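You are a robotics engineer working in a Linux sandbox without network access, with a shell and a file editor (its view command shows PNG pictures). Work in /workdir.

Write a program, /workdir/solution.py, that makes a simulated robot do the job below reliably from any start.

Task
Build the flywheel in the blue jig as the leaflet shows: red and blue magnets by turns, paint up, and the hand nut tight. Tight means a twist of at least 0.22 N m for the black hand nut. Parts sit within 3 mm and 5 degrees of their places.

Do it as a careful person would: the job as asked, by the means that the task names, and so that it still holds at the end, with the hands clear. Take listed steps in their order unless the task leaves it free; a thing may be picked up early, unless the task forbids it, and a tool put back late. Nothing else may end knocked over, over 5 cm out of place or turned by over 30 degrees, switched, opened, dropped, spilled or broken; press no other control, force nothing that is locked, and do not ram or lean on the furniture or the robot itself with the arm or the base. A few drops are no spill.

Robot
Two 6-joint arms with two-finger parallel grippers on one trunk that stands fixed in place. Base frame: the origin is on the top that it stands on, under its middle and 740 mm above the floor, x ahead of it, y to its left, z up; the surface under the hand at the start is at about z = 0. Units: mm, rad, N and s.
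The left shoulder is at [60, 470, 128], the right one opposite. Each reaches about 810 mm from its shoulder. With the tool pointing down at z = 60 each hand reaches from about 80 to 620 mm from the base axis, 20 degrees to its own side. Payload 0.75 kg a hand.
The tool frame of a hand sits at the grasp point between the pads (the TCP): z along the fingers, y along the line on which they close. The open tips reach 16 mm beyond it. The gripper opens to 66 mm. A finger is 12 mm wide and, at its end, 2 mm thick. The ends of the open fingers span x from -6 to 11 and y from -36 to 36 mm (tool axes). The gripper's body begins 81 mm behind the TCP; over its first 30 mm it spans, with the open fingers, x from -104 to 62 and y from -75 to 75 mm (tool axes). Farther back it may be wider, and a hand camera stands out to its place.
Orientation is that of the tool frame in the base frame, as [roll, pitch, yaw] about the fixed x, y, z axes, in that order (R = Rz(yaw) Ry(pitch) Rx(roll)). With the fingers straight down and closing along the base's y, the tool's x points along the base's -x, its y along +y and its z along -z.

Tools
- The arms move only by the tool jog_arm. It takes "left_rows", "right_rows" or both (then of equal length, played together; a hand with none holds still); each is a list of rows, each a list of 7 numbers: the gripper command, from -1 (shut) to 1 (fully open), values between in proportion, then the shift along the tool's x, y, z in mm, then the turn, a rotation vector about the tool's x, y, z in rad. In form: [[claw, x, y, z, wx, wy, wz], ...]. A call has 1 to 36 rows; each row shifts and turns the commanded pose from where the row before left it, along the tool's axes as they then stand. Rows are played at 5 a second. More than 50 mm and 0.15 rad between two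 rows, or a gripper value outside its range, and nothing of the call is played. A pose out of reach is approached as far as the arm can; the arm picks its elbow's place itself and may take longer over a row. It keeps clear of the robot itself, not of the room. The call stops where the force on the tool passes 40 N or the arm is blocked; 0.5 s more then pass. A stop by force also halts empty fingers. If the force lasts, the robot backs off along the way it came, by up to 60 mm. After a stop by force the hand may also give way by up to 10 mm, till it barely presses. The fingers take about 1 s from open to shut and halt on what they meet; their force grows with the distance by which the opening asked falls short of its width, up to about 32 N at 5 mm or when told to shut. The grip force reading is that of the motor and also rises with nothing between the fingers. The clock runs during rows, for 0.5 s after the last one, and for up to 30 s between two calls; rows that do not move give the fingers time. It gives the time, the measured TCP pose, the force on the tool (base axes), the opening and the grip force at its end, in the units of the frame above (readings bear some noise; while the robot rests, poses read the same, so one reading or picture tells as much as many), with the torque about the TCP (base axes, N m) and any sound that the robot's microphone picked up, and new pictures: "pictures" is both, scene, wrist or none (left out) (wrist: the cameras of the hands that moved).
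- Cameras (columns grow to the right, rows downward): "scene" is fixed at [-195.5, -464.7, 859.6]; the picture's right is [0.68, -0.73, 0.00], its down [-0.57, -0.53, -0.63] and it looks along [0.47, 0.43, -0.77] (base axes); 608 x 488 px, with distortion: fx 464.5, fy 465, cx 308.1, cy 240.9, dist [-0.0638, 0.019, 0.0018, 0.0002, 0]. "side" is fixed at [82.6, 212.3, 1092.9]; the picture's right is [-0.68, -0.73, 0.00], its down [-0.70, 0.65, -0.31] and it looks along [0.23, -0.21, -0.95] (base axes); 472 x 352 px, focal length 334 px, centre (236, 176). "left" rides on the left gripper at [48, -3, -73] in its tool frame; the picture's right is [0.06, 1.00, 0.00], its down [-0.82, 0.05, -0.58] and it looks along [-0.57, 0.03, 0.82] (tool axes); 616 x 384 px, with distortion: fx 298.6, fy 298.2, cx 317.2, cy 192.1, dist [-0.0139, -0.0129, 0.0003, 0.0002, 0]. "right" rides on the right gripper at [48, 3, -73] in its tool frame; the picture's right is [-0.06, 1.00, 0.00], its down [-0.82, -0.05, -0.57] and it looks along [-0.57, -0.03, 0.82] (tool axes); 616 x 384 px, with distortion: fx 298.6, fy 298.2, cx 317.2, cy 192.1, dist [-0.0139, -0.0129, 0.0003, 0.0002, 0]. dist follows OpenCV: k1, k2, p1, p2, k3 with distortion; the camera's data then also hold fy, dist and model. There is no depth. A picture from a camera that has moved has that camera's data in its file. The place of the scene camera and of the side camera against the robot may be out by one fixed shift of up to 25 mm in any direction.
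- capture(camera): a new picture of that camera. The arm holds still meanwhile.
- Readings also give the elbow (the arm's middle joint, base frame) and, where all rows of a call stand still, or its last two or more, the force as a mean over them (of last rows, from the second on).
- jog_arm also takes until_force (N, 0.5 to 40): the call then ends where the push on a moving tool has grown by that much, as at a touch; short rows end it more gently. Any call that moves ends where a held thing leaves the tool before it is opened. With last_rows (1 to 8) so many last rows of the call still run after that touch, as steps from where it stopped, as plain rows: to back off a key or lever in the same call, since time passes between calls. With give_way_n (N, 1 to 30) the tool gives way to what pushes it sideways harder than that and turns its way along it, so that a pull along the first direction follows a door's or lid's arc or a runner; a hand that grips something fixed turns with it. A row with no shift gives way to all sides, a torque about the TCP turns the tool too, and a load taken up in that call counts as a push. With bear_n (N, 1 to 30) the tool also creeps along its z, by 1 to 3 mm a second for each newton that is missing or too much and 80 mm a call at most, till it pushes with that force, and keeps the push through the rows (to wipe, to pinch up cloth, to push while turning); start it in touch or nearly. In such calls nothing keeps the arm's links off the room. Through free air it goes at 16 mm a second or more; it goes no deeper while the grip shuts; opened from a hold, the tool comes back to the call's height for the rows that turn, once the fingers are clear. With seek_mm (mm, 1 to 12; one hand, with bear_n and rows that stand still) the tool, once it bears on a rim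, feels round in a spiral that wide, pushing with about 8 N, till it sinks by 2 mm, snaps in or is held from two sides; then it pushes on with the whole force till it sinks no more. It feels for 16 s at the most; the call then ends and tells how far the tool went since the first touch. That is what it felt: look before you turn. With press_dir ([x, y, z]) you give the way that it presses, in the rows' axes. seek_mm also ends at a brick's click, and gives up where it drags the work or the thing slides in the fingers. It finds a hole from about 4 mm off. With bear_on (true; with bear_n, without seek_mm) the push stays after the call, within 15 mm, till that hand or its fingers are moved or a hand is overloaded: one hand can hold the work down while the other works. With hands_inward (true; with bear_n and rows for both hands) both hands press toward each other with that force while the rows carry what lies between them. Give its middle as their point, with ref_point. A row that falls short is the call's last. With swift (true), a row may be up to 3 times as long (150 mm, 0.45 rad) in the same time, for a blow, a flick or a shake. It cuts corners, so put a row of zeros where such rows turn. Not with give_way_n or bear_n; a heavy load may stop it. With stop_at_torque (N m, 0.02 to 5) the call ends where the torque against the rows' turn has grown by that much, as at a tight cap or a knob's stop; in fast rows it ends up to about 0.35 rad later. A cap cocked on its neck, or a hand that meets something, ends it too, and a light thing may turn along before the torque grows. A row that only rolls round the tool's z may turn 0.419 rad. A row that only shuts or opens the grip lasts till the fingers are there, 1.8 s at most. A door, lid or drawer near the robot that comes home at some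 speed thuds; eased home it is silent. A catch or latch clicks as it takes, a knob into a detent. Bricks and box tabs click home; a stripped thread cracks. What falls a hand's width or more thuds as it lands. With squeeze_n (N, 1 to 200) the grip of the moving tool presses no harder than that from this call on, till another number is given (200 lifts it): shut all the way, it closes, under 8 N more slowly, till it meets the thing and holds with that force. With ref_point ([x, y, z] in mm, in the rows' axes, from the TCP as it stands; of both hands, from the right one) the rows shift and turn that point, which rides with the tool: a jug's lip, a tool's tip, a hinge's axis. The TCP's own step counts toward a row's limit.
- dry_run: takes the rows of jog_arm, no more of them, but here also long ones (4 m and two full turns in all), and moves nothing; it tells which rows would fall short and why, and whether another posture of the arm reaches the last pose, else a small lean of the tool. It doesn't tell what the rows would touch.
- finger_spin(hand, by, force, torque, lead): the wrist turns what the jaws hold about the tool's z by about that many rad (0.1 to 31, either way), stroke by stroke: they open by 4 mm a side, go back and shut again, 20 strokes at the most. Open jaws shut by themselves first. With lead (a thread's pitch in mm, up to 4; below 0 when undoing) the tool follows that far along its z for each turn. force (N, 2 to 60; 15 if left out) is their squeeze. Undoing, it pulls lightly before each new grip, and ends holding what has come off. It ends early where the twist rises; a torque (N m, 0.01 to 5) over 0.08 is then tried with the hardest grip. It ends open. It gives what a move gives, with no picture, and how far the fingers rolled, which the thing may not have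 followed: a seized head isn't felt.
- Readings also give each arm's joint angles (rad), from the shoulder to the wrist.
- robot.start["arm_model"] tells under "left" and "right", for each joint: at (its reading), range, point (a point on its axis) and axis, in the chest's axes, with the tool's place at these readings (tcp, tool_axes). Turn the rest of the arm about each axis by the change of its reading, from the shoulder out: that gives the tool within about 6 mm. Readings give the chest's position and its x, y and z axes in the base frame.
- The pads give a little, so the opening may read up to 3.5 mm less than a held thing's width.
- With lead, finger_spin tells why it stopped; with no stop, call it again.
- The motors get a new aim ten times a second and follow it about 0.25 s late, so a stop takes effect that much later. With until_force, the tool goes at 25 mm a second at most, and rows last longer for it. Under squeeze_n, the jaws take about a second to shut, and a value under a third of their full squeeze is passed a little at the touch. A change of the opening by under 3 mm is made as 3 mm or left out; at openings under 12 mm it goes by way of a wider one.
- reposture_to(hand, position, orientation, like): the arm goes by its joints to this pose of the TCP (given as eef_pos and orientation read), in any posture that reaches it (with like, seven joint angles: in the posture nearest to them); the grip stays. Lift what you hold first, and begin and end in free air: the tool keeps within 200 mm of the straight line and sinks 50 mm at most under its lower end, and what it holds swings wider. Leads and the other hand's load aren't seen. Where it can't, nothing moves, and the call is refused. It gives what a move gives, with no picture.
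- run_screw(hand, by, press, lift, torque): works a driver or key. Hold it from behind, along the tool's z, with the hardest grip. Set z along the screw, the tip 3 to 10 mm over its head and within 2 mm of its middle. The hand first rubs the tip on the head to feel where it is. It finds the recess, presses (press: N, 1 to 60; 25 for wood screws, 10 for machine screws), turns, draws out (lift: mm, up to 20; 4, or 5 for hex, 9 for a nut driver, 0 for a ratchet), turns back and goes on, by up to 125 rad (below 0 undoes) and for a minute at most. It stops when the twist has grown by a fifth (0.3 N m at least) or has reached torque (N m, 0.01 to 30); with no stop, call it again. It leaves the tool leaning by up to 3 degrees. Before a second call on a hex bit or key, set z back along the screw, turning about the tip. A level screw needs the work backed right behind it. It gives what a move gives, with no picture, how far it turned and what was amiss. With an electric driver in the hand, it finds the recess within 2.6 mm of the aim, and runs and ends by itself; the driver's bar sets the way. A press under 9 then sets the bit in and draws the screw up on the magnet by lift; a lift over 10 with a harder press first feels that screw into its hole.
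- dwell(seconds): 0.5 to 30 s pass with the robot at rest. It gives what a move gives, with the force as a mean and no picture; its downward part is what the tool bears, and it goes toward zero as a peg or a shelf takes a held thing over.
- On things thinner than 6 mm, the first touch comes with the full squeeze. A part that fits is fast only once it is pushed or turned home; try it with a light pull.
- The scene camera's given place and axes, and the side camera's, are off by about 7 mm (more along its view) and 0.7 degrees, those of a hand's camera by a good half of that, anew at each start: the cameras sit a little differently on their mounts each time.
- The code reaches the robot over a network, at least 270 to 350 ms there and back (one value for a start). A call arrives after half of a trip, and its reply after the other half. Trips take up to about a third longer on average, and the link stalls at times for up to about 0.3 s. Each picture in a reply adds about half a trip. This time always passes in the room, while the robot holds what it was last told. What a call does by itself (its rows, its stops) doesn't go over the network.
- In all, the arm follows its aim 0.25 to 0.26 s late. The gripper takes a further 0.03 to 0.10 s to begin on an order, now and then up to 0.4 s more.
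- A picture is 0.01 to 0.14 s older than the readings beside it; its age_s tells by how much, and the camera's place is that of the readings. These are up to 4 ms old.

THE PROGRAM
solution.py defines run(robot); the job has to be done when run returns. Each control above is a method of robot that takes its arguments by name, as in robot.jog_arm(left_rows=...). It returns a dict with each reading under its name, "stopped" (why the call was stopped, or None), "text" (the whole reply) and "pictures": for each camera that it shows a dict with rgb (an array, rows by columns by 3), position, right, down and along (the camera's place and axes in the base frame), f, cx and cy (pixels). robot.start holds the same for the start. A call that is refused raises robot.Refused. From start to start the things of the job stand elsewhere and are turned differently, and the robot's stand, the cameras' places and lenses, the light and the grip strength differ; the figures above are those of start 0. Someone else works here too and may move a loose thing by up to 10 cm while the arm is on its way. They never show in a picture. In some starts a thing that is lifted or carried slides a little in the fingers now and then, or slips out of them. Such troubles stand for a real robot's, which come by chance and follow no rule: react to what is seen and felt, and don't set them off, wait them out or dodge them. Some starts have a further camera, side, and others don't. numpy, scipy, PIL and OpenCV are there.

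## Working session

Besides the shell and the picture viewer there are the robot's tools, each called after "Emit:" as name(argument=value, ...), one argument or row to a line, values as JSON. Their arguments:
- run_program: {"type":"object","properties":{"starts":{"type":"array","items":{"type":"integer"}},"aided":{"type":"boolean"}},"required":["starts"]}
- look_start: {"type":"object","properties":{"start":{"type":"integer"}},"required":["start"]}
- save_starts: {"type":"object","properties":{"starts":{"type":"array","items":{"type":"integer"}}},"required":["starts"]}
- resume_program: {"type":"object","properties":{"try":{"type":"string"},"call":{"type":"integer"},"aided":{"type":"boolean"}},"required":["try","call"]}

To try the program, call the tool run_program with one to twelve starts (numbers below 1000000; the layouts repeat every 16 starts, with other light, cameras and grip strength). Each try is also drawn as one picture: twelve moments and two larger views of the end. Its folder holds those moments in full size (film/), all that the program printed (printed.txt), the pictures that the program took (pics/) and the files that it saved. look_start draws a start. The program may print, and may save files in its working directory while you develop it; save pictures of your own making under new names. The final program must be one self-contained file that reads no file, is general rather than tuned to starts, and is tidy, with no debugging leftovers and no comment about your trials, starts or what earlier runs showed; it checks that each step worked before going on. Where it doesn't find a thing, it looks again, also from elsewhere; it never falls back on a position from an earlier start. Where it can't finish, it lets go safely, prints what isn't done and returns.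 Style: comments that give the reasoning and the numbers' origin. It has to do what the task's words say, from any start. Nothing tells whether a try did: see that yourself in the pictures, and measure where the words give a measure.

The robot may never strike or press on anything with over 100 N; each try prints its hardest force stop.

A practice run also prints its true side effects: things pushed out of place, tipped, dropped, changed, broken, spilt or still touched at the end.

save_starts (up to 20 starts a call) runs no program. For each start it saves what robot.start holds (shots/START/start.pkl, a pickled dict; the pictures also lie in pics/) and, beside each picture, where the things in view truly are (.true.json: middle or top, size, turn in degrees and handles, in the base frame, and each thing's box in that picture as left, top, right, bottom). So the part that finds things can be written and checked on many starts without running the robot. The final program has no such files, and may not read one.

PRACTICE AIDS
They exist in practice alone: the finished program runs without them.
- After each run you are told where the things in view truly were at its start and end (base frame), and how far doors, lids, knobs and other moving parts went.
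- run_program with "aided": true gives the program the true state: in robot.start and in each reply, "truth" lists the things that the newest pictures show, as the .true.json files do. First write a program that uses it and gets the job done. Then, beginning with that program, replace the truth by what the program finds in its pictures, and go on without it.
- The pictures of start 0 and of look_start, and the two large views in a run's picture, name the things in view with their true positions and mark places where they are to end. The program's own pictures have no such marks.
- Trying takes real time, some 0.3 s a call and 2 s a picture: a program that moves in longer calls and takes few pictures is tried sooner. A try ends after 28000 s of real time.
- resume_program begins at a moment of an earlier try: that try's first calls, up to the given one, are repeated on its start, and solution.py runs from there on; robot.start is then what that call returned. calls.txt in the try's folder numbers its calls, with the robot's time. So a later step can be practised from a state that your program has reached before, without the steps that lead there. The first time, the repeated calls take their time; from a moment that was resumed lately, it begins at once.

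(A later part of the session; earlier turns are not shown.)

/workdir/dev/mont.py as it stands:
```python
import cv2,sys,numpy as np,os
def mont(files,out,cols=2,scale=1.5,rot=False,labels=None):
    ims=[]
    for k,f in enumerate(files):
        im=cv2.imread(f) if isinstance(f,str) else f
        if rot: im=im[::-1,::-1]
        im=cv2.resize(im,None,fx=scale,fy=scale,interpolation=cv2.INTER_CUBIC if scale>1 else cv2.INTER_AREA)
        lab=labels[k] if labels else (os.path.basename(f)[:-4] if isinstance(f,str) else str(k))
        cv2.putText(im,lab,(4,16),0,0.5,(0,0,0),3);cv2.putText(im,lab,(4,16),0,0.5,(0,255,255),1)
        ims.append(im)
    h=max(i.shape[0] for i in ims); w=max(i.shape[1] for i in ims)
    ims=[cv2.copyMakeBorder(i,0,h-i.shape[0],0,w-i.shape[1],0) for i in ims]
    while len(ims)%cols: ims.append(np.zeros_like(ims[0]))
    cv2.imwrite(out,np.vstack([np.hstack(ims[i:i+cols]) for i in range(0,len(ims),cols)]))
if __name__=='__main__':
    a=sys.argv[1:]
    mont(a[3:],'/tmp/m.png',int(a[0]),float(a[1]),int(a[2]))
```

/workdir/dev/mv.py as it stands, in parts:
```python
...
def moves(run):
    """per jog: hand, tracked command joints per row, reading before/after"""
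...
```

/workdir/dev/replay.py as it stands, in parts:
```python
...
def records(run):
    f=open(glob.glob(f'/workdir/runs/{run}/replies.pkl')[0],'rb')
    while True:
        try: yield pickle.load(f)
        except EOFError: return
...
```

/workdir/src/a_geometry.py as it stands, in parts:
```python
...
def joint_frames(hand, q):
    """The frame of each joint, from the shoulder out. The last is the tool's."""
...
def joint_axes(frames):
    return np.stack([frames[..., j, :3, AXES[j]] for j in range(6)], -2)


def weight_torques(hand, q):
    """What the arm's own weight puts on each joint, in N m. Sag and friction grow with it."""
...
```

```bash
cd /workdir/dev; python3 mv.py 011_start0 51 70; python3 - <<'E'
from replay import *
for n,(name,kw,r) in enumerate(records('011_start0')):
    if n in(42,62,65): print(n,[l for l in r['text'].split('\n') if not l.startswith(('left','chest'))]);
    if n in(41,42): print([[round(x,3) for x in w] for w in kw['right_rows']])
E
grep -B3 "force on" ../runs/011_start12/out.txt | cut -c1-150 | head -30
```

```text
52 r 1 dt 1.0 way [ -4 -29   0   2   0   0] lag [ 1.7 22.5 -9.5 -2.2 -1.7 11.4] q [ 1.4  0.7  1.2 -0.1  1.2  0.9] F [2.0, 16.2, -2.0] 
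53 r 1 dt 1.2 way [0 0 0 0 0 0] lag [ 3.8 21.5 -7.3 -2.5 -3.9  5.8] q [ 1.4  0.7  1.2 -0.1  1.2  0.9] F [-0.8, 2.8, 0.0] 
54 r 5 dt 1.9 way [  0 -29 -37   6  48  -9] lag [ -0.1  42.7  10.4 -10.2  -6.5   8.8] q [ 1.4  0.6  1.2 -0.1  1.2  0.9] F [2.6, 4.4, -13.1] 
55 r 14 dt 3.8 way [ -70  -11    1   37  -14 -221] lag [ -5.1  17.6  22.9   2.4 -13.    0.6] q [ 0.9  0.7  0.8  0.2  1.5 -0.7] F [13.1, 16.6, -2.3] 
56 r 8 dt 2.7 way [  0   7  51   1 -57  -7] lag [-5.9 -7.3 10.8  2.8 -6.9 -5. ] q [ 0.9  0.8  0.9  0.2  1.4 -0.7] F [1.0, 1.1, -1.9] 
57 r 2 dt 1.4 way [ -9 -30   6   7   1   8] lag [  0.7  22.5  18.1   1.5 -12.1  -0.8] q [ 0.9  0.8  0.9  0.2  1.4 -0.7] F [13.0, 18.2, -5.6] 
58 r 2 dt 1.5 way [ -1  33 -17  -2  16  -9] lag [ -1.  -11.6  35.2   3.9 -21.2   3.9] q [ 0.9  0.8  0.9  0.2  1.4 -0.7] F [-9.6, -12.3, -7.0] 
59 r 2 dt 1.5 way [ 2  2 -9 -3  2 -2] lag [ -3.2  -5.2  23.    5.1 -13.7   5.6] q [ 0.9  0.8  0.9  0.2  1.4 -0.7] F [-13.7, -16.5, -7.3] 
60 r 5 dt 2.0 way [  2   6  34   3 -41  -7] lag [-4.8 -8.1 13.9  0.1 -8.  -0.1] q [ 0.9  0.8  0.9  0.2  1.3 -0.7] F [0.6, 0.3, -0.1] 
61 r 4 dt 1.7 way [ -3  33  18 -40  -8  -1] lag [  5.4 -42.7   1.6  19.7  -7.9   0.7] q [ 0.9  0.8  0.9  0.2  1.3 -0.7] F [-4.5, -4.8, 17.4] 
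62 r 1 dt 1.4 way [0 0 0 0 0 0] lag [  4.9 -33.3   8.1  14.7 -13.    6.4] q [ 0.9  0.8  0.9  0.2  1.3 -0.7] F [5.3, 6.3, 4.1] STOP
63 r 1 dt 1.3 way [0 0 0 0 0 0] lag [-0.9 -0.5  1.2  2.3 -1.4 -1.7] q [ 0.9  0.8  0.9  0.2  1.3 -0.7] F [5.0, 7.4, 1.9] 
64 r 4 dt 1.6 way [  0 -12 -67 -39  80   3] lag [ 1.5  8.9  3.8  4.1  0.5 -6.8] q [ 0.9  0.8  0.9  0.1  1.4 -0.7] F [-4.7, -4.8, -4.4] 
65 r 15 dt 1.6 way [-194 -218  119  -13  124  136] lag [ 912.   954.9 -863.4   92.  -212.  -524.5] q [ 0.9  0.6  1.2  0.2  1.3 -0.6] F [-10.7, -7.6, -0.5] STOP
66 r 13 dt 3.8 way [-218 -223  116  -20  136  124] lag [ -0.6   8.8  12.4  19.8 -24.8  -3.1] q [-0.  -0.4  2.1  0.1  1.5 -0. ] F [8.9, -0.1, 2.0] 
[[-1.0, -6.625, 11.347, -39.3, -0.084, -0.027, -0.003], [-1.0, -2.188, 3.433, -15.53, -0.017, -0.005, -0.001], [-1.0, -0.554, 0.369, -6.962, -0.0, 0.0, -0.002], [-1.0, -0.275, 0.18, -3.482, -0.0, 0.0, -0.001], [-1.0, 0, 0, 0, 0, 0, 0]]
42 ['time_s: 158.5', 'right_eef_pos: [140.0, 57.3, 66.1]', 'right_orientation: [-3.137, 0.08, -2.883]', 'right_contact_force: [-0.4, 1.1, -1.6]', 'right_moment: [-0.53, -0.05, 0.03]', 'right_grip_width: 3.8', 'right_gripper_force: 32.4', 'right_joint angles: [1.449, 0.675, 0.0, 1.094, -0.079, 1.349, 1.206]', 'right_elbow: [88.8, -238.0, 325.0]', "right joints allow a turn about the tool's z of: [1.745, -4.189]", 'stops so far: 1, the hardest at 40 N', 'stopped in row 3 (right hand): the force on the tool passed its limit at 40 N (the readings are from after the stop); the commanded pose is now the measured one']
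[[-1.0, -1.136, 0.671, -14.934, -0.001, 0.001, -0.004], [-1.0, -2.196, 1.009, -30.097, -0.002, 0.002, -0.007], [-1.0, -2.341, 1.132, -30.068, -0.001, 0.001, -0.008], [-1.0, -18.031, -6.27, -4.553, -0.003, 0.015, -0.078], [-1.0, -23.18, -10.487, 13.372, -0.007, 0.023, -0.119], [-1.0, -21.256, -15.416, 0.713, -0.021, 0.01, -0.118], [-1.0, -18.604, -18.968, -0.182, -0.022, 0.005, -0.118], [-1.0, -15.358, -22.025, -1.076, -0.022, -0.001, -0.118], [-1.0, -11.62, -24.485, -1.963, -0.021, -0.007, -0.118], [-1.0, -7.508, -26.27, -2.842, -0.019, -0.012, -0.118], [-1.0, -3.151, -27.325, -3.709, -0.015, -0.017, -0.118], [-1.0, 0.864, -20.706, -3.378, -0.008, -0.015, -0.089], [-1.0, 4.293, -12.752, 1.175, -0.007, -0.002, -0.053], [-1.0, 1.423, -1.058, 7.324, 0.0, -0.0, 0.003], [-1.0, 0, 0, 0, 0, 0, 0]]
62 ['time_s: 205.8', 'right_eef_pos: [376.2, 7.6, 57.1]', 'right_orientation: [3.075, 0.194, -1.543]', 'right_contact_force: [5.3, 6.3, 4.1]', 'right_mean force: [-1.66, -0.59, 18.56]', 'right_moment: [-0.18, -0.03, 0.0]', 'right_grip_width: 9.3', 'right_gripper_force: 0.9', 'right_joint angles: [0.927, 0.782, 0.0, 0.944, 0.178, 1.309, -0.717]', 'right_elbow: [212.0, -267.0, 299.1]', "right joints allow a turn about the tool's z of: [3.665, -2.269]", 'stops so far: 2, the hardest at 40 N', 'stopped in row 1 (right hand): the force on the tool passed its limit at 40 N (the readings are from after the stop); the commanded pose is now the measured one']
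65 ['time_s: 210.3', 'right_eef_pos: [370.8, -43.4, 86.2]', 'right_orientation: [3.05, 0.162, -1.745]', 'right_contact_force: [-10.7, -7.6, -0.5]', 'right_moment: [-0.24, -0.15, 0.04]', 'right_grip_width: 65.9', 'right_gripper_force: 0.1', 'right_joint angles: [0.881, 0.583, 0.0, 1.199, 0.166, 1.267, -0.565]', 'right_elbow: [196.9, -304.1, 345.9]', "right joints allow a turn about the tool's z of: [3.491, -2.443]", 'stops so far: 3, the hardest at 40 N', 'stopped in row 5 (right hand): the force on the tool passed its limit at 40 N (the readings are from after the stop); the commanded pose is now the measured one']
33 131    grip 3.6 of 3.3 off [1.0 0.2 -0.7|-0.0 0.3 -0.1] moved [0.1 -0.2 -0.1|0.0 -0.0 0.1]
34 133 ~     move 4 miss [2.1 4.1 -3.3|0.7 -0.5 -0.3] dq [  0.5  12.4 -12.2  -4.7 -14.8   3.2] droop [ -1.  25. -13.  -5.   9.  -2.] w 3.6
34 133    feel 0.75 0.93 [0.4 -0.0 1.1|-1.9 0.6 0.1]
35 135 TROUBLE the arm stopped: stopped in row 4 (right hand): the force on the tool passed its limit at 40 N (the readings are from after the stop); 
--
45 164 ~     move 1 miss [0.7 0.1 1.1|0.1 0.0 -0.2] dq [-1.2 -1.  -1.5  0.7  1.1  2.2] droop [  1.  10. -18.  -1.   3.  -8.] w 12.7
46 165    grip 3.6 of 3.3 off [0.0 -0.6 -1.1|0.0 -0.1 0.2] moved [0.0 0.3 0.3|-0.1 -0.0 0.1]
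47 168 ~       truth flywheel cup [267.0, 131.0, 32.0] yaw 135.0 tilt 1
47 168 TROUBLE the arm stopped: stopped in row 6 (right hand): the force on the tool passed its limit at 40 N (the readings are from after the stop); 
--
59 200 ~     move 4 miss [2.2 1.8 -13.0|-0.0 -0.5 -0.5] dq [  0.6  16.5  11.2  -8.9 -31.3   5.4] droop [ 2.  5. -3.  3. -3.  1.] w 3.6
59 200    feel 0.75 0.92 [0.6 -0.0 1.4|-1.9 0.7 0.2]
60 202 ~       truth flywheel cup [268.0, 125.0, 71.0] yaw 134.0 tilt 3
60 202 TROUBLE the arm stopped: stopped in row 5 (right hand): the force on the tool passed its limit at 40 N (the readings are from after the stop); 
--
72 234 ~     move 5 miss [2.3 4.2 -5.7|0.6 -0.5 -0.3] dq [  0.6  15.3  -9.8  -5.4 -19.3   2.7] droop [ 1. 11. -6.  3. -5. -4.] w 3.6
72 234    feel 0.74 0.93 [-0.4 0.0 0.9|-1.7 -1.1 -1.1]
73 236 ~       truth flywheel cup [273.0, 130.0, 56.0] yaw 134.0 tilt 1
73 236 TROUBLE the arm stopped: stopped in row 3 (right hand): the force on the tool passed its limit at 40 N (the readings are from after the stop); 
--
85 268 ~     move 5 miss [3.4 3.2 -4.3|0.3 -0.6 -0.5] dq [ -0.7  16.2 -16.8  -8.7  -9.4   6.9] droop [ -0.  12.  -2.   1.  -8. -11.] w 3.6
85 268    feel 0.74 0.92 [-0.9 0.0 0.9|-1.6 -0.7 -2.1]
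86 270 ~       truth flywheel cup [276.0, 130.0, 55.0] yaw 135.0 tilt 2
86 270 TROUBLE the arm stopped: stopped in row 3 (right hand): the force on the tool passed its limit at 40 N (the readings are from after the stop); 
--
97 301 ~     move 5 miss [3.0 4.0 -1.2|0.8 -0.6 -0.2] dq [ -0.8  11.  -16.5  -4.7 -11.1   1.7] droop [ 1.  9.  1.  3. -8. -4.] w 3.6
97 301    feel 0.74 0.92 [-1.5 -0.0 0.3|-1.4 -1.2 -1.6]
98 303 ~       truth flywheel cup [277.0, 128.0, 46.0] yaw 136.0 tilt 2
98 303 TROUBLE the arm stopped: stopped in row 3 (right hand): the force on the tool passed its limit at 40 N (the readings are from after the stop); 
--
```

```bash
cd /workdir/dev; cat > stiff.py <<'E'
from mv import *
import core as c
M=[m for run in('011_start0','011_start8','011_start10','011_start12') for m in moves(run) if not m['r']['stopped']]
np.set_printoptions(precision=2,suppress=True,linewidth=200)
for where in (5,4):
  A=[];B=[];free=[]
  for m in M:
    h=m['h'];q=m['q1'];fr=c.joint_frames(h,q);ax=c.joint_axes(fr);F=np.array(m['r'][h+'_contact_force']);Mo=np.array(m['r'][h+'_moment'])
    B.append(np.cross(ax,fr[where,:3,3]-fr[:,:3,3])@F/1e3+ax@Mo);A.append(np.c_[q-m['qc'][-1],c.weight_torques(h,q),np.ones(6)]);free.append(m['r'][h+'_grip_width']>8)
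  A=np.array(A);B=np.array(B);free=np.array(free)
  for j in range(6):
    x=np.linalg.lstsq(A[free,j],B[free,j],rcond=None)[0];r=B[:,j]-A[:,j]@x
    print(where,j,x,'res %.3f'%r[free].std(),'tau sd %.3f'%B[free,j].std(),'loaded res %.2f %.2f'%(r[~free].mean(),r[~free].std()))
print(np.c_[A[~free][:,:,0]*1e3,B[~free]][:30])
E
python3 stiff.py
```

```text
5 0 [-2.56  0.    0.05] res 0.552 tau sd 0.553 loaded res -0.15 0.61
5 1 [-3.14  0.08 -0.15] res 1.275 tau sd 1.295 loaded res 0.73 4.69
5 2 [90.26  1.87 -7.12] res 2.902 tau sd 3.086 loaded res -0.97 3.00
5 3 [4.48 0.28 0.04] res 0.166 tau sd 0.177 loaded res -0.06 0.27
5 4 [29.77  2.48  0.04] res 2.331 tau sd 2.360 loaded res -1.49 2.69
5 5 [0.37 0.58 0.  ] res 0.029 tau sd 0.030 loaded res -0.00 0.07
4 0 [0.33 0.   0.03] res 0.262 tau sd 0.262 loaded res 0.03 0.32
4 1 [88.11 -0.11  0.3 ] res 1.215 tau sd 1.830 loaded res 1.54 3.38
4 2 [34.11  0.61 -2.42] res 0.848 tau sd 0.934 loaded res 0.55 2.18
4 3 [2.05 0.3  0.02] res 0.087 tau sd 0.097 loaded res -0.02 0.20
4 4 [ 8.67  0.78 -0.07] res 0.207 tau sd 0.234 loaded res -0.05 0.21
4 5 [0.37 0.58 0.  ] res 0.029 tau sd 0.030 loaded res -0.00 0.07
[[ -1.19  -2.36   4.96 -10.29  -3.38  -2.91   0.25  -2.12   0.58  -0.14  -0.45  -0.09]
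 [  1.65  84.84  10.82  -9.1    4.44  -3.49   0.56  13.36   4.1   -0.15  -0.04  -0.07]
 [  3.78  21.52  -7.34  -2.5   -3.93   5.78   0.72  -0.17  -0.69  -0.14  -0.44  -0.08]
 [ -0.08  42.65  10.43 -10.17  -6.55   8.82  -0.97   7.33   3.39  -0.22  -0.13  -0.06]
 [ -5.09  17.58  22.94   2.42 -12.96   0.61  -0.07   5.63   1.14  -0.3    0.12  -0.04]
 [ -5.92  -7.31  10.83   2.82  -6.94  -4.97   0.01   1.4    0.67  -0.29   0.15  -0.09]
 [  0.67  22.53  18.07   1.47 -12.08  -0.76   0.43   6.49   1.14  -0.3    0.16  -0.07]
 [ -1.04 -11.63  35.16   3.89 -21.19   3.94   0.03   1.17   2.18  -0.1   -0.39  -0.03]
 [ -3.19  -5.21  22.99   5.14 -13.75   5.64   0.36   0.35   2.26  -0.06  -0.51   0.01]
 [ -4.78  -8.13  13.85   0.12  -8.01  -0.06  -0.14   0.3    0.17  -0.14   0.17  -0.  ]
 [  5.35 -42.67   1.58  19.73  -7.91   0.71   0.42 -10.34  -4.82  -0.07   0.08  -0.02]
 [ -4.42 -16.78  -0.29  15.36  -0.25 -14.65  -0.01  -2.62  -2.24   0.15   0.29   0.06]
 [  2.6   13.18  22.95   1.64  -5.43  -7.28   0.29   3.85   3.02  -0.33  -0.17  -0.12]
 [ -4.39   9.35  13.57  -5.01   8.67  -4.87   0.08   2.09   2.41  -0.31  -0.02  -0.06]
 [ -3.45  -1.96  -3.41  -4.86   6.55   0.61  -0.06   0.09  -0.31  -0.16   0.02  -0.08]
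 [ -3.59  30.45  -4.38   3.87  -2.57  -7.67   0.23   6.28   0.6    0.03  -0.09  -0.  ]
 [  2.14  33.22   7.66  -5.21  -4.94   1.11   0.53   6.45   0.52  -0.26   0.07  -0.1 ]
 [  3.56  38.59   1.68  -9.24   2.21   0.66  -0.28   7.23   0.9   -0.21   0.01  -0.02]
 [  2.06  35.03  19.76  -4.15  -6.12  -8.55   0.31   6.38   3.07  -0.3   -0.39  -0.05]
 [  2.42  -5.11  22.93  -7.29  -4.33 -11.54   0.43   0.52   2.19  -0.25  -0.34  -0.08]
 [ -0.8   -3.81  -8.44  -0.91  12.92  -2.27  -0.1   -4.25  -3.34  -0.3    0.17  -0.04]
 [  5.25 -31.89 -13.42  12.8    8.74  -5.63   0.23  -9.79  -5.35   0.01   0.19  -0.01]
 [  5.15 -32.45 -12.43  11.59   6.74  -5.52  -0.4    0.77  -0.6   -0.01   0.21   0.  ]
 [  5.32  20.26  20.67   3.45  -7.88  -0.78   0.26   4.23   1.72  -0.09  -0.23  -0.04]
 [ -2.36   7.91  -3.67 -10.95   5.58  20.58  -0.09  -1.58  -1.13   0.02   0.15   0.16]
 [ -1.14  50.83  13.37  -6.54   1.76  10.45  -0.38   7.1    2.85   0.23  -0.32   0.06]
 [ -0.34  18.4    4.02  -2.91   4.03   5.89   0.06   2.46   0.38   0.2    0.28   0.03]
 [ -1.64   9.09  -5.81  -9.23  12.04  11.89  -0.18   0.79   0.77   0.35   0.31   0.04]
 [  3.98   7.99  -3.56 -12.07  12.22  13.21   0.34   0.52   0.52   0.21   0.32   0.01]
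 [  4.38   6.67  -2.65 -14.68   9.77  13.83   0.19   0.75   1.14   0.18   0.22   0.01]]
```

```bash
cd /workdir && wc -l src/* dev/*.py && ls runs
```

```text
   186 src/a_geometry.py
   264 src/b_shapes.py
   286 src/c_vision.py
   127 src/d_calibration.py
   218 src/e_arms.py
   110 src/f_parts.py
   219 src/g_bench.py
   227 src/h_planner.py
   381 src/i_job.py
    12 dev/a.py
    67 dev/cal1.py
    47 dev/cal2.py
     6 dev/cl.py
    30 dev/core.py
    14 dev/dbg1.py
     6 dev/ed.py
    71 dev/eng.py
    47 dev/hooks.py
    17 dev/kin.py
    39 dev/lib0.py
    92 dev/lib1.py
    40 dev/m2.py
    34 dev/m3.py
    11 dev/m4.py
    26 dev/m5.py
    53 dev/m6.py
    27 dev/meas.py
    17 dev/mont.py
    22 dev/mv.py
    40 dev/off.py
    45 dev/pfit.py
    18 dev/plantest.py
    13 dev/prep.py
    37 dev/replay.py
    11 dev/show.py
    14 dev/stiff.py
    15 dev/t1.py
    49 dev/t2.py
    25 dev/t3.py
    36 dev/t4.py
    36 dev/t5.py
     8 dev/tr.py
  3043 total
002_start0
003_start0
004_start0
005_start0
006_start1
006_start14
006_start2
006_start3
006_start4
006_start5
007_start0
007_start10
007_start11
007_start12
007_start13
007_start15
007_start6
007_start7
007_start8
007_start9
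008_start0
008_start1
008_start3
008_start5
009_start0
009_start1
009_start3
010_start0
011_start0
011_start10
011_start12
011_start8
```

```bash
cd /workdir && cat src/a_geometry.py src/e_arms.py
```

```text
"""Builds the flywheel in the blue jig.

The arms are soft and their readings are degrees off, while the parts fit with
under half a millimetre of play. So everything is measured with the hand
cameras, by fitting edge models of the parts, and the same fits calibrate the
arms as the work goes on. Each part is found, looked at, gripped, measured in
the fingers, set in, and checked in its seat before the next is begun.

Units are mm and rad. A pose is a 4 x 4 matrix; most functions take stacks.
"""
from dataclasses import dataclass
from functools import cached_property

import cv2
import numpy as np
from scipy.linalg import block_diag
from scipy.spatial.transform import Rotation

DEG = np.pi / 180
UP = np.array([0., 0., 1.])


# ---------------------------------------------------------------- geometry

def rot(axis, angle):
    """Turn about the x (0), y (1) or z (2) axis."""
    angle = np.asarray(angle, float)
    M = np.tile(np.eye(4), angle.shape + (1, 1))
    i, j = (axis + 1) % 3, (axis + 2) % 3
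    M[..., i, i] = M[..., j, j] = np.cos(angle)
    M[..., j, i] = np.sin(angle)
    M[..., i, j] = -M[..., j, i]
    return M


def shift(x=0., y=0., z=0.):
    p = np.stack(np.broadcast_arrays(x, y, z), -1)
    M = np.tile(np.eye(4), p.shape[:-1] + (1, 1))
    M[..., :3, 3] = p
    return M


def inverse(M):
    out = M.copy()
    out[..., :3, :3] = M[..., :3, :3].swapaxes(-1, -2)
    out[..., :3, 3:] = -out[..., :3, :3] @ M[..., :3, 3:]
    return out


def apply(M, points):
    """Points (3 or n x 3) carried by a pose or by each of a stack of poses."""
    points = np.asarray(points, float)
    if points.ndim == 1:
        return M[..., :3, :3] @ points + M[..., :3, 3]
    return points @ M[..., :3, :3].swapaxes(-1, -2) + M[..., None, :3, 3]


def norm(v):
    return np.linalg.norm(v, axis=-1)


def unit(v):
    return v / (norm(v)[..., None] + 1e-12)


def nudged(M, d, about=(0, 0, 0)):
    """M shifted by d[:3] and turned by d[3:], in outer axes, about its own point `about`."""
    out = np.eye(4)
    out[:3, :3] = Rotation.from_rotvec(d[3:]).as_matrix() @ M[:3, :3]
    out[:3, 3] = apply(M, about) + d[:3] - out[:3, :3] @ about
    return out


def difference(A, B, about=(0, 0, 0)):
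    """The nudge that takes A to B."""
    turn = Rotation.from_matrix(B[..., :3, :3] @ A[..., :3, :3].swapaxes(-1, -2))
    return np.concatenate([apply(B, about) - apply(A, about), turn.as_rotvec()], -1)


def tilt(M):
    return np.arccos(np.clip(M[..., 2, 2], -1, 1))


def heading(M):
    """Turn about the vertical of a pose that is roughly upright."""
    return np.arctan2(M[..., 1, 0] - M[..., 0, 1], M[..., 0, 0] + M[..., 1, 1])


def wrapped(angle, period=2 * np.pi):
    return (angle + period / 2) % period - period / 2


def spread(across, along, lean, turn):
    """Standard deviations of a pose: across and along z (mm), lean and turn about z (degrees)."""
    return np.array([across, across, along, lean * DEG, lean * DEG, turn * DEG], float)


def grid(*axes):
    return np.stack(np.meshgrid(*axes, indexing="ij"), -1).reshape(-1, len(axes))


def downward(yaw, pitch):
    """Tool turned fingers down; with yaw 0 its camera looks ahead, and pitch lifts the tips ahead."""
    return rot(2, yaw) @ rot(1, np.pi - np.asarray(pitch))


# -------------------------------------------------------------- kinematics
# Link lengths and joint ranges are those of robot.start["arm_model"].

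SIDE = {"left": 1, "right": -1}
SHOULDER = {hand: np.array([60., 470. * side, 128.]) for hand, side in SIDE.items()}
AXES = (2, 1, 1, 2, 1, 2)
LINKS = shift(*np.array([[0, 0, 0], [0, 0, 0], [59.55, 0, 300], [0, 0, 200], [0, 0, 100], [0, 0, 200]]).T)
UPPER_ARM, ELBOW_OFFSET = np.hypot(59.55, 300), np.arctan2(59.55, 300)
FOREARM, HAND_LENGTH = 300., 200.
# The wrist's pitch is kept positive and off its singularity, so that there is one posture per pose.
JOINT_LOW = np.array([-3.054, -1.815, ELBOW_OFFSET + .1, -1.9, .15, -3.054])
JOINT_HIGH = np.array([3.054, 1.222, 3.107, 1.9, 2.199, 3.054])


def joint_frames(hand, q):
    """The frame of each joint, from the shoulder out. The last is the tool's."""
    M, frames = shift(*SHOULDER[hand]), []
    for j in range(6):
        M = M @ LINKS[j] @ rot(AXES[j], q[..., j])
        frames.append(M)
    return np.stack(frames, -3)


def forward(hand, q):
    return joint_frames(hand, q)[..., 5, :, :]


def two_links(r, z):
    """Shoulder and elbow angles, elbow up, for a wrist r out and z up from the shoulder."""
    bend = np.arccos(np.clip((r * r + z * z - UPPER_ARM ** 2 - FOREARM ** 2) / (2 * UPPER_ARM * FOREARM), -1, 1))
    lead = np.arctan2(FOREARM * np.sin(bend), UPPER_ARM + FOREARM * np.cos(bend))
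    return np.arctan2(r, z) - lead - ELBOW_OFFSET, bend + ELBOW_OFFSET


def solve_joints(hand, M):
    wrist = M[..., :3, 3] - HAND_LENGTH * M[..., :3, 2] - SHOULDER[hand]
    q1 = np.arctan2(wrist[..., 1], wrist[..., 0])
    q2, q3 = two_links(norm(wrist[..., :2]), wrist[..., 2])
    W = rot(1, -q2 - q3) @ rot(2, -q1) @ M
    return np.stack([q1, q2, q3, np.arctan2(W[..., 1, 2], W[..., 0, 2]), tilt(W),
                     np.arctan2(W[..., 2, 1], -W[..., 2, 0])], -1)


def joint_margin(q):
    """How far the joints are from their limits; negative where the pose is out of reach."""
    return np.minimum(q - JOINT_LOW, JOINT_HIGH - q).min(-1)


def to_polar(q):
    """Joints as wrist bearing, radius and height plus three hand angles. Moves that are
    straight in these keep the hand upright and in reach, and never wind the wrist."""
    upper, fore = q[..., 1] + ELBOW_OFFSET, q[..., 1] + q[..., 2]
    return np.stack([q[..., 0], UPPER_ARM * np.sin(upper) + FOREARM * np.sin(fore),
                     UPPER_ARM * np.cos(upper) + FOREARM * np.cos(fore),
                     q[..., 3], fore + q[..., 4], q[..., 5]], -1)


def from_polar(c):
    q2, q3 = two_links(c[..., 1], c[..., 2])
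    return np.stack([c[..., 0], q2, q3, c[..., 3], c[..., 4] - q2 - q3, c[..., 5]], -1)


# Rough masses (kg) of such an arm's links, each with its joint and its middle in that joint's frame.
MASSES = ((1, (30, 0, 206), .8), (2, (0, 0, 105), .32), (3, (0, 0, 50), .41),
          (4, (0, 0, 40), .11), (5, (-15, 0, -115), .75))


def joint_axes(frames):
    return np.stack([frames[..., j, :3, AXES[j]] for j in range(6)], -2)


def weight_torques(hand, q):
    """What the arm's own weight puts on each joint, in N m. Sag and friction grow with it."""
    frames = joint_frames(hand, q)
    axes, torques = joint_axes(frames), np.zeros(q.shape)
    for link, middle, mass in MASSES:
        lever = apply(frames[..., link, :, :], middle)[..., None, :] - frames[..., :3, 3]
        turning = lever[..., 0] * axes[..., 1] - lever[..., 1] * axes[..., 0]
        torques += 9.81e-3 * mass * turning * (np.arange(6) <= link)
    return torques


# -------------------------------------------------------------------- arms

class Trouble(Exception):
    """A step that didn't work out."""


def read_pose(reply, hand):
    pose = shift(*reply[hand + "_eef_pos"])
    pose[:3, :3] = Rotation.from_euler("xyz", reply[hand + "_orientation"]).as_matrix()
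    return pose


class Arm:
    """One arm's readings and commands.

    A joint trails its command by a steady droop plus, against the way it last moved, a play that its
    friction causes. The commands lead by as much, and a Kalman filter per joint keeps both up to date.
    The joints are springs, so a further lead makes the tool exert a known force: to bear a load, or to push."""

    # Half the play (rad), found by reversing each joint; it and the droop grow with the torque (per N m).
    PLAY = np.array([2.7, 3, 5.7, 3, 5, 2.7]) * 1e-3
    PLAY_RATE, DROOP_RATE = np.array([[0, 1.6, 0, 0, 0, 0], [0, 2.4, 0, 0, 0, 0]]) * 1e-3
    STIFFNESS = np.array([80., 80, 80, 10, 10, 10])  # N m per rad
    # A row's limits are 50 mm and 0.15 rad.
    ROW_SHIFT, ROW_TURN = 48, .145

    def __init__(self, hand, reply):
        self.hand, self.asked = hand, FULL_OPENING
        self.state = np.tile([0., 1.], (6, 1))  # droop, and the play as a share of the usual
        self.doubt = np.tile(np.diag([.005, .15]) ** 2, (6, 1, 1))
        self.force, self.force_point = np.zeros(3), np.zeros(3)  # in base axes; in the tool's frame
        self.read(reply)
        self.start_anew()

    def read(self, reply):
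        self.q = solve_joints(self.hand, read_pose(reply, self.hand))
        self.opening = reply[self.hand + "_grip_width"]

    def start_anew(self):
        """After a stop the robot goes on from where the tool is, not from what it was told."""
        self.sent = self.q.copy()
        self.doubt[:, 0, 0] += .004 ** 2

    def play(self, q):
        return self.PLAY + self.PLAY_RATE * abs(weight_torques(self.hand, q))

    def lead(self, q, force):
        """How far the commands must lie beyond the joints for the tool to exert this force."""
        frames = joint_frames(self.hand, q)
        lever = apply(frames[..., 5, :, :], self.force_point)[..., None, :] - frames[..., :3, 3]
        return 1e-3 * (np.cross(joint_axes(frames), lever) * force[..., None, :]).sum(-1) / self.STIFFNESS

    def lag(self):
        return self.q - self.sent + self.lead(self.q, self.force)

    def timed(self, path, pace, least):
        """The path's joints row by row, at `pace` mm a row, easing in and out."""
        poses = forward(self.hand, path)
        steps = difference(poses[:-1], poses[1:])
        length = np.r_[0, np.cumsum(np.maximum(norm(steps[:, :3]) / pace, norm(steps[:, 3:]) / min(pace / 250, .135)))]
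        speeds = np.array([.25])
        while speeds.sum() < length[-1] or len(speeds) < least:
            k = np.arange(len(speeds) + 1) + 1
            speeds = np.minimum(np.minimum(k / 2, k[::-1] / 4), 1)
        at = np.cumsum(speeds) / speeds.sum() * length[-1]
        return np.array([np.interp(at, length, joint) for joint in path.T]).T

    def rows(self, path, pace, grip, forces):
        """The rows that take the joints' readings along the path, while the force runs through `forces`."""
        forces = np.vstack([self.force, forces])
        targets = self.timed(np.vstack([self.q, path]), pace, norm(np.diff(forces, axis=0)).sum() / 2)
        share = np.arange(1, len(targets) + 1) / len(targets) * (len(forces) - 1)
        leads = self.lead(targets, np.array([np.interp(share, range(len(forces)), f) for f in forces.T]).T)
        droop = self.state[:, 0] + self.DROOP_RATE * (weight_torques(self.hand, targets) - weight_torques(self.hand, self.q))
        plays = self.state[:, 1] * self.play(targets)
        self.way = np.clip((self.state[:, 0] - self.lag()) / (self.state[:, 1] * self.play(self.q)), -1, 1)
        commands = [self.sent]
        for before, target, ahead, play in zip([self.q, *targets], targets, leads - droop, plays):
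            self.way = np.clip(self.way + (target - before) / 4e-4, -1, 1)
            command = target + ahead + self.way * play
            command[2] = max(command[2], ELBOW_OFFSET + .05)
            step = difference(*forward(self.hand, np.array([commands[-1], command])))
            pieces = int(1.02 * max(norm(step[:3]) / self.ROW_SHIFT, norm(step[3:]) / self.ROW_TURN)) + 1
            commands += list(np.linspace(commands[-1], command, pieces + 1)[1:])
        self.state[:, 0], self.sent, self.force = droop[-1], commands[-1], forces[-1]
        self.doubt[:, 0, 0] += 6e-4 ** 2 + (.015 * min(abs(targets - self.q).max(), .5)) ** 2
        self.goal = targets[-1]  #DEV
        poses = forward(self.hand, np.array(commands))
        steps = difference(np.eye(4), inverse(poses[:-1]) @ poses[1:])
        return np.c_[np.full(len(steps), grip), steps].tolist()

    def learn(self):
        """Takes in the lag at the end of a move that touched nothing."""
        H = np.c_[np.ones(6), -self.way * self.play(self.q)]
        PH = np.einsum("jab,jb->ja", self.doubt, H)
        gain = PH / ((H * PH).sum(1) + 1.2e-3 ** 2)[:, None]
        self.state += gain * (self.lag() - (H * self.state).sum(1))[:, None]
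        self.state[:, 1] = np.clip(self.state[:, 1], .5, 1.5)
        self.doubt -= gain[:, :, None] * PH[:, None, :]


class View:
    """A hand camera's picture with the readings that go with it."""

    def __init__(self, calibration, arm, data):
        self.calibration, self.hand, self.q, self.opening = calibration, arm.hand, arm.q, arm.opening
        self.data, self.picture = data, Picture(data)
        self.mount = calibration.mount(self.hand)
        for corners in finger_hulls(self.opening):
            self.picture.cover(apply(inverse(self.mount), corners))
        self.update()

    def update(self):
        """Places the camera by the calibration as it now stands."""
        self.tool = self.calibration.tool(self.hand, self.q)
        self.picture.pose = self.tool @ self.calibration.mount(self.hand)
        return self

    def sighting(self, members, screens=()):
        return Sighting(self.picture, self.picture.pose, members, screens)

    def in_hand(self, shape):
        return Sighting(self.picture, self.mount, shape, [(finger_shape(self.opening), np.eye(4))], held=True)

    def share(self, shape, pose):
        """How much of the shape's edges would lie in the free part of the picture."""
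        return self.picture.sees(apply(pose, shape.edges[:, :3])).mean()

    def doubt(self, point, name=None):
        """How far off the calibration may put a thing seen at this point."""
        return self.calibration.doubt(self.hand, self.q, apply(inverse(self.picture.pose), point), name)


class Rig:
    """The robot, moved in true poses."""

    def __init__(self, robot):
        self.robot, start = robot, robot.start
        self.arms = {hand: Arm(hand, start) for hand in SIDE}
        self.calibration = Calibration({hand: inverse(read_pose(start, hand)) @ Picture(start["pictures"][hand]).pose
                                        for hand in SIDE})
        self.view = None

    def place_camera(self, hand, data):
        """Finds where the camera sits from the open fingers in its picture; it is most off along its view."""
        mount = self.calibration.nominal[hand]
        sighting = Sighting(Picture(data), mount, finger_shape(self.arms[hand].opening), held=True)
        found = sighting.search([shift(*mount[:3, 2] * k) for k in range(-24, 25, 2)], 14, keep=3)
        fit = max((sighting.refine(pose, spread(6, 6, .5, .5), np.eye(4), COARSE[2:]) for _, pose in found),
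                  key=lambda f: f.support)
        if fit.support > .8:
            self.calibration.add_fingers(hand, sighting, fit)
            self.calibration.solve(3)
        return fit.support > .8

    def tool(self, hand):
        return self.calibration.tool(hand, self.arms[hand].q)

    def take_in(self, hand, reply):
        for arm in self.arms.values():
            arm.read(reply)
        if hand in (reply.get("pictures") or {}):
            if self.view:
                self.view.picture.forget()
            self.view = View(self.calibration, self.arms[hand], reply["pictures"][hand])

    def send(self, hand, rows, look=False):
        """Plays the rows."""
        for first in range(0, len(rows), 36):
            shown = {"pictures": "wrist"} if look and first + 36 >= len(rows) else {}
            try:
                reply = self.robot.jog_arm(**{hand + "_rows": rows[first:first + 36]}, **shown)
            except self.robot.Refused as refusal:
                raise Trouble(f"a move was refused: {refusal}") from None
            self.take_in(hand, reply)
            if reply["stopped"]:
                self.arms[hand].start_anew()
                raise Trouble(f"the arm stopped: {reply['stopped']}")

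    def follow(self, hand, path, pace, opening=None, look=False, touching=False, forces=None):
        """Moves along a path of joint readings. `touching`: the hand or its load may meet something."""
        arm = self.arms[hand]
        arm.asked = arm.asked if opening is None else opening
        grip = 2 * arm.asked / FULL_OPENING - 1
        rows = arm.rows(path, pace, grip, arm.force if forces is None else forces)
        # The arm follows 0.25 s late and a picture is up to 0.14 s old, so give both a row to come to rest.
        self.send(hand, rows + [[grip, 0, 0, 0, 0, 0, 0]] * look, look)
        log("    move", len(rows), "miss", pose_text(difference(forward(hand, arm.goal), forward(hand, arm.q))), "dq", ((arm.q - arm.goal) * 1e3).round(1), "droop", (arm.state[:, 0] * 1e3).round(), "w", arm.opening, level=2)  #DEV
        if not touching:
            arm.learn()

    def straight(self, hand, poses, pace, **options):
        """Moves the tool in straight lines through these poses."""
        poses = [self.tool(hand), *np.reshape(poses, (-1, 4, 4))]
        tools = [nudged(a, difference(a, b) * k / 6) for a, b in zip(poses, poses[1:]) for k in range(1, 7)]
        path = self.calibration.joints(hand, np.array(tools))
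        if joint_margin(path[-1]) < -.05 or abs(np.diff(path, axis=0)).max() > 1:
            raise Trouble("a pose is out of reach")
        self.follow(hand, path, pace, **options)

    def grip(self, hand, opening, look=False):
        """Moves the fingers alone and returns the opening that they come to."""
        self.arms[hand].asked = opening
        self.send(hand, [[2 * opening / FULL_OPENING - 1, 0, 0, 0, 0, 0, 0]], look)
        return self.arms[hand].opening

    def look(self, hand):
        self.grip(hand, self.arms[hand].asked, look=True)
        return self.view

    def spin(self, hand, **options):
        reply = self.robot.finger_spin(hand=hand, **options)
        self.take_in(hand, reply)
        self.arms[hand].start_anew()
        self.arms[hand].asked = self.arms[hand].opening
        return reply
```

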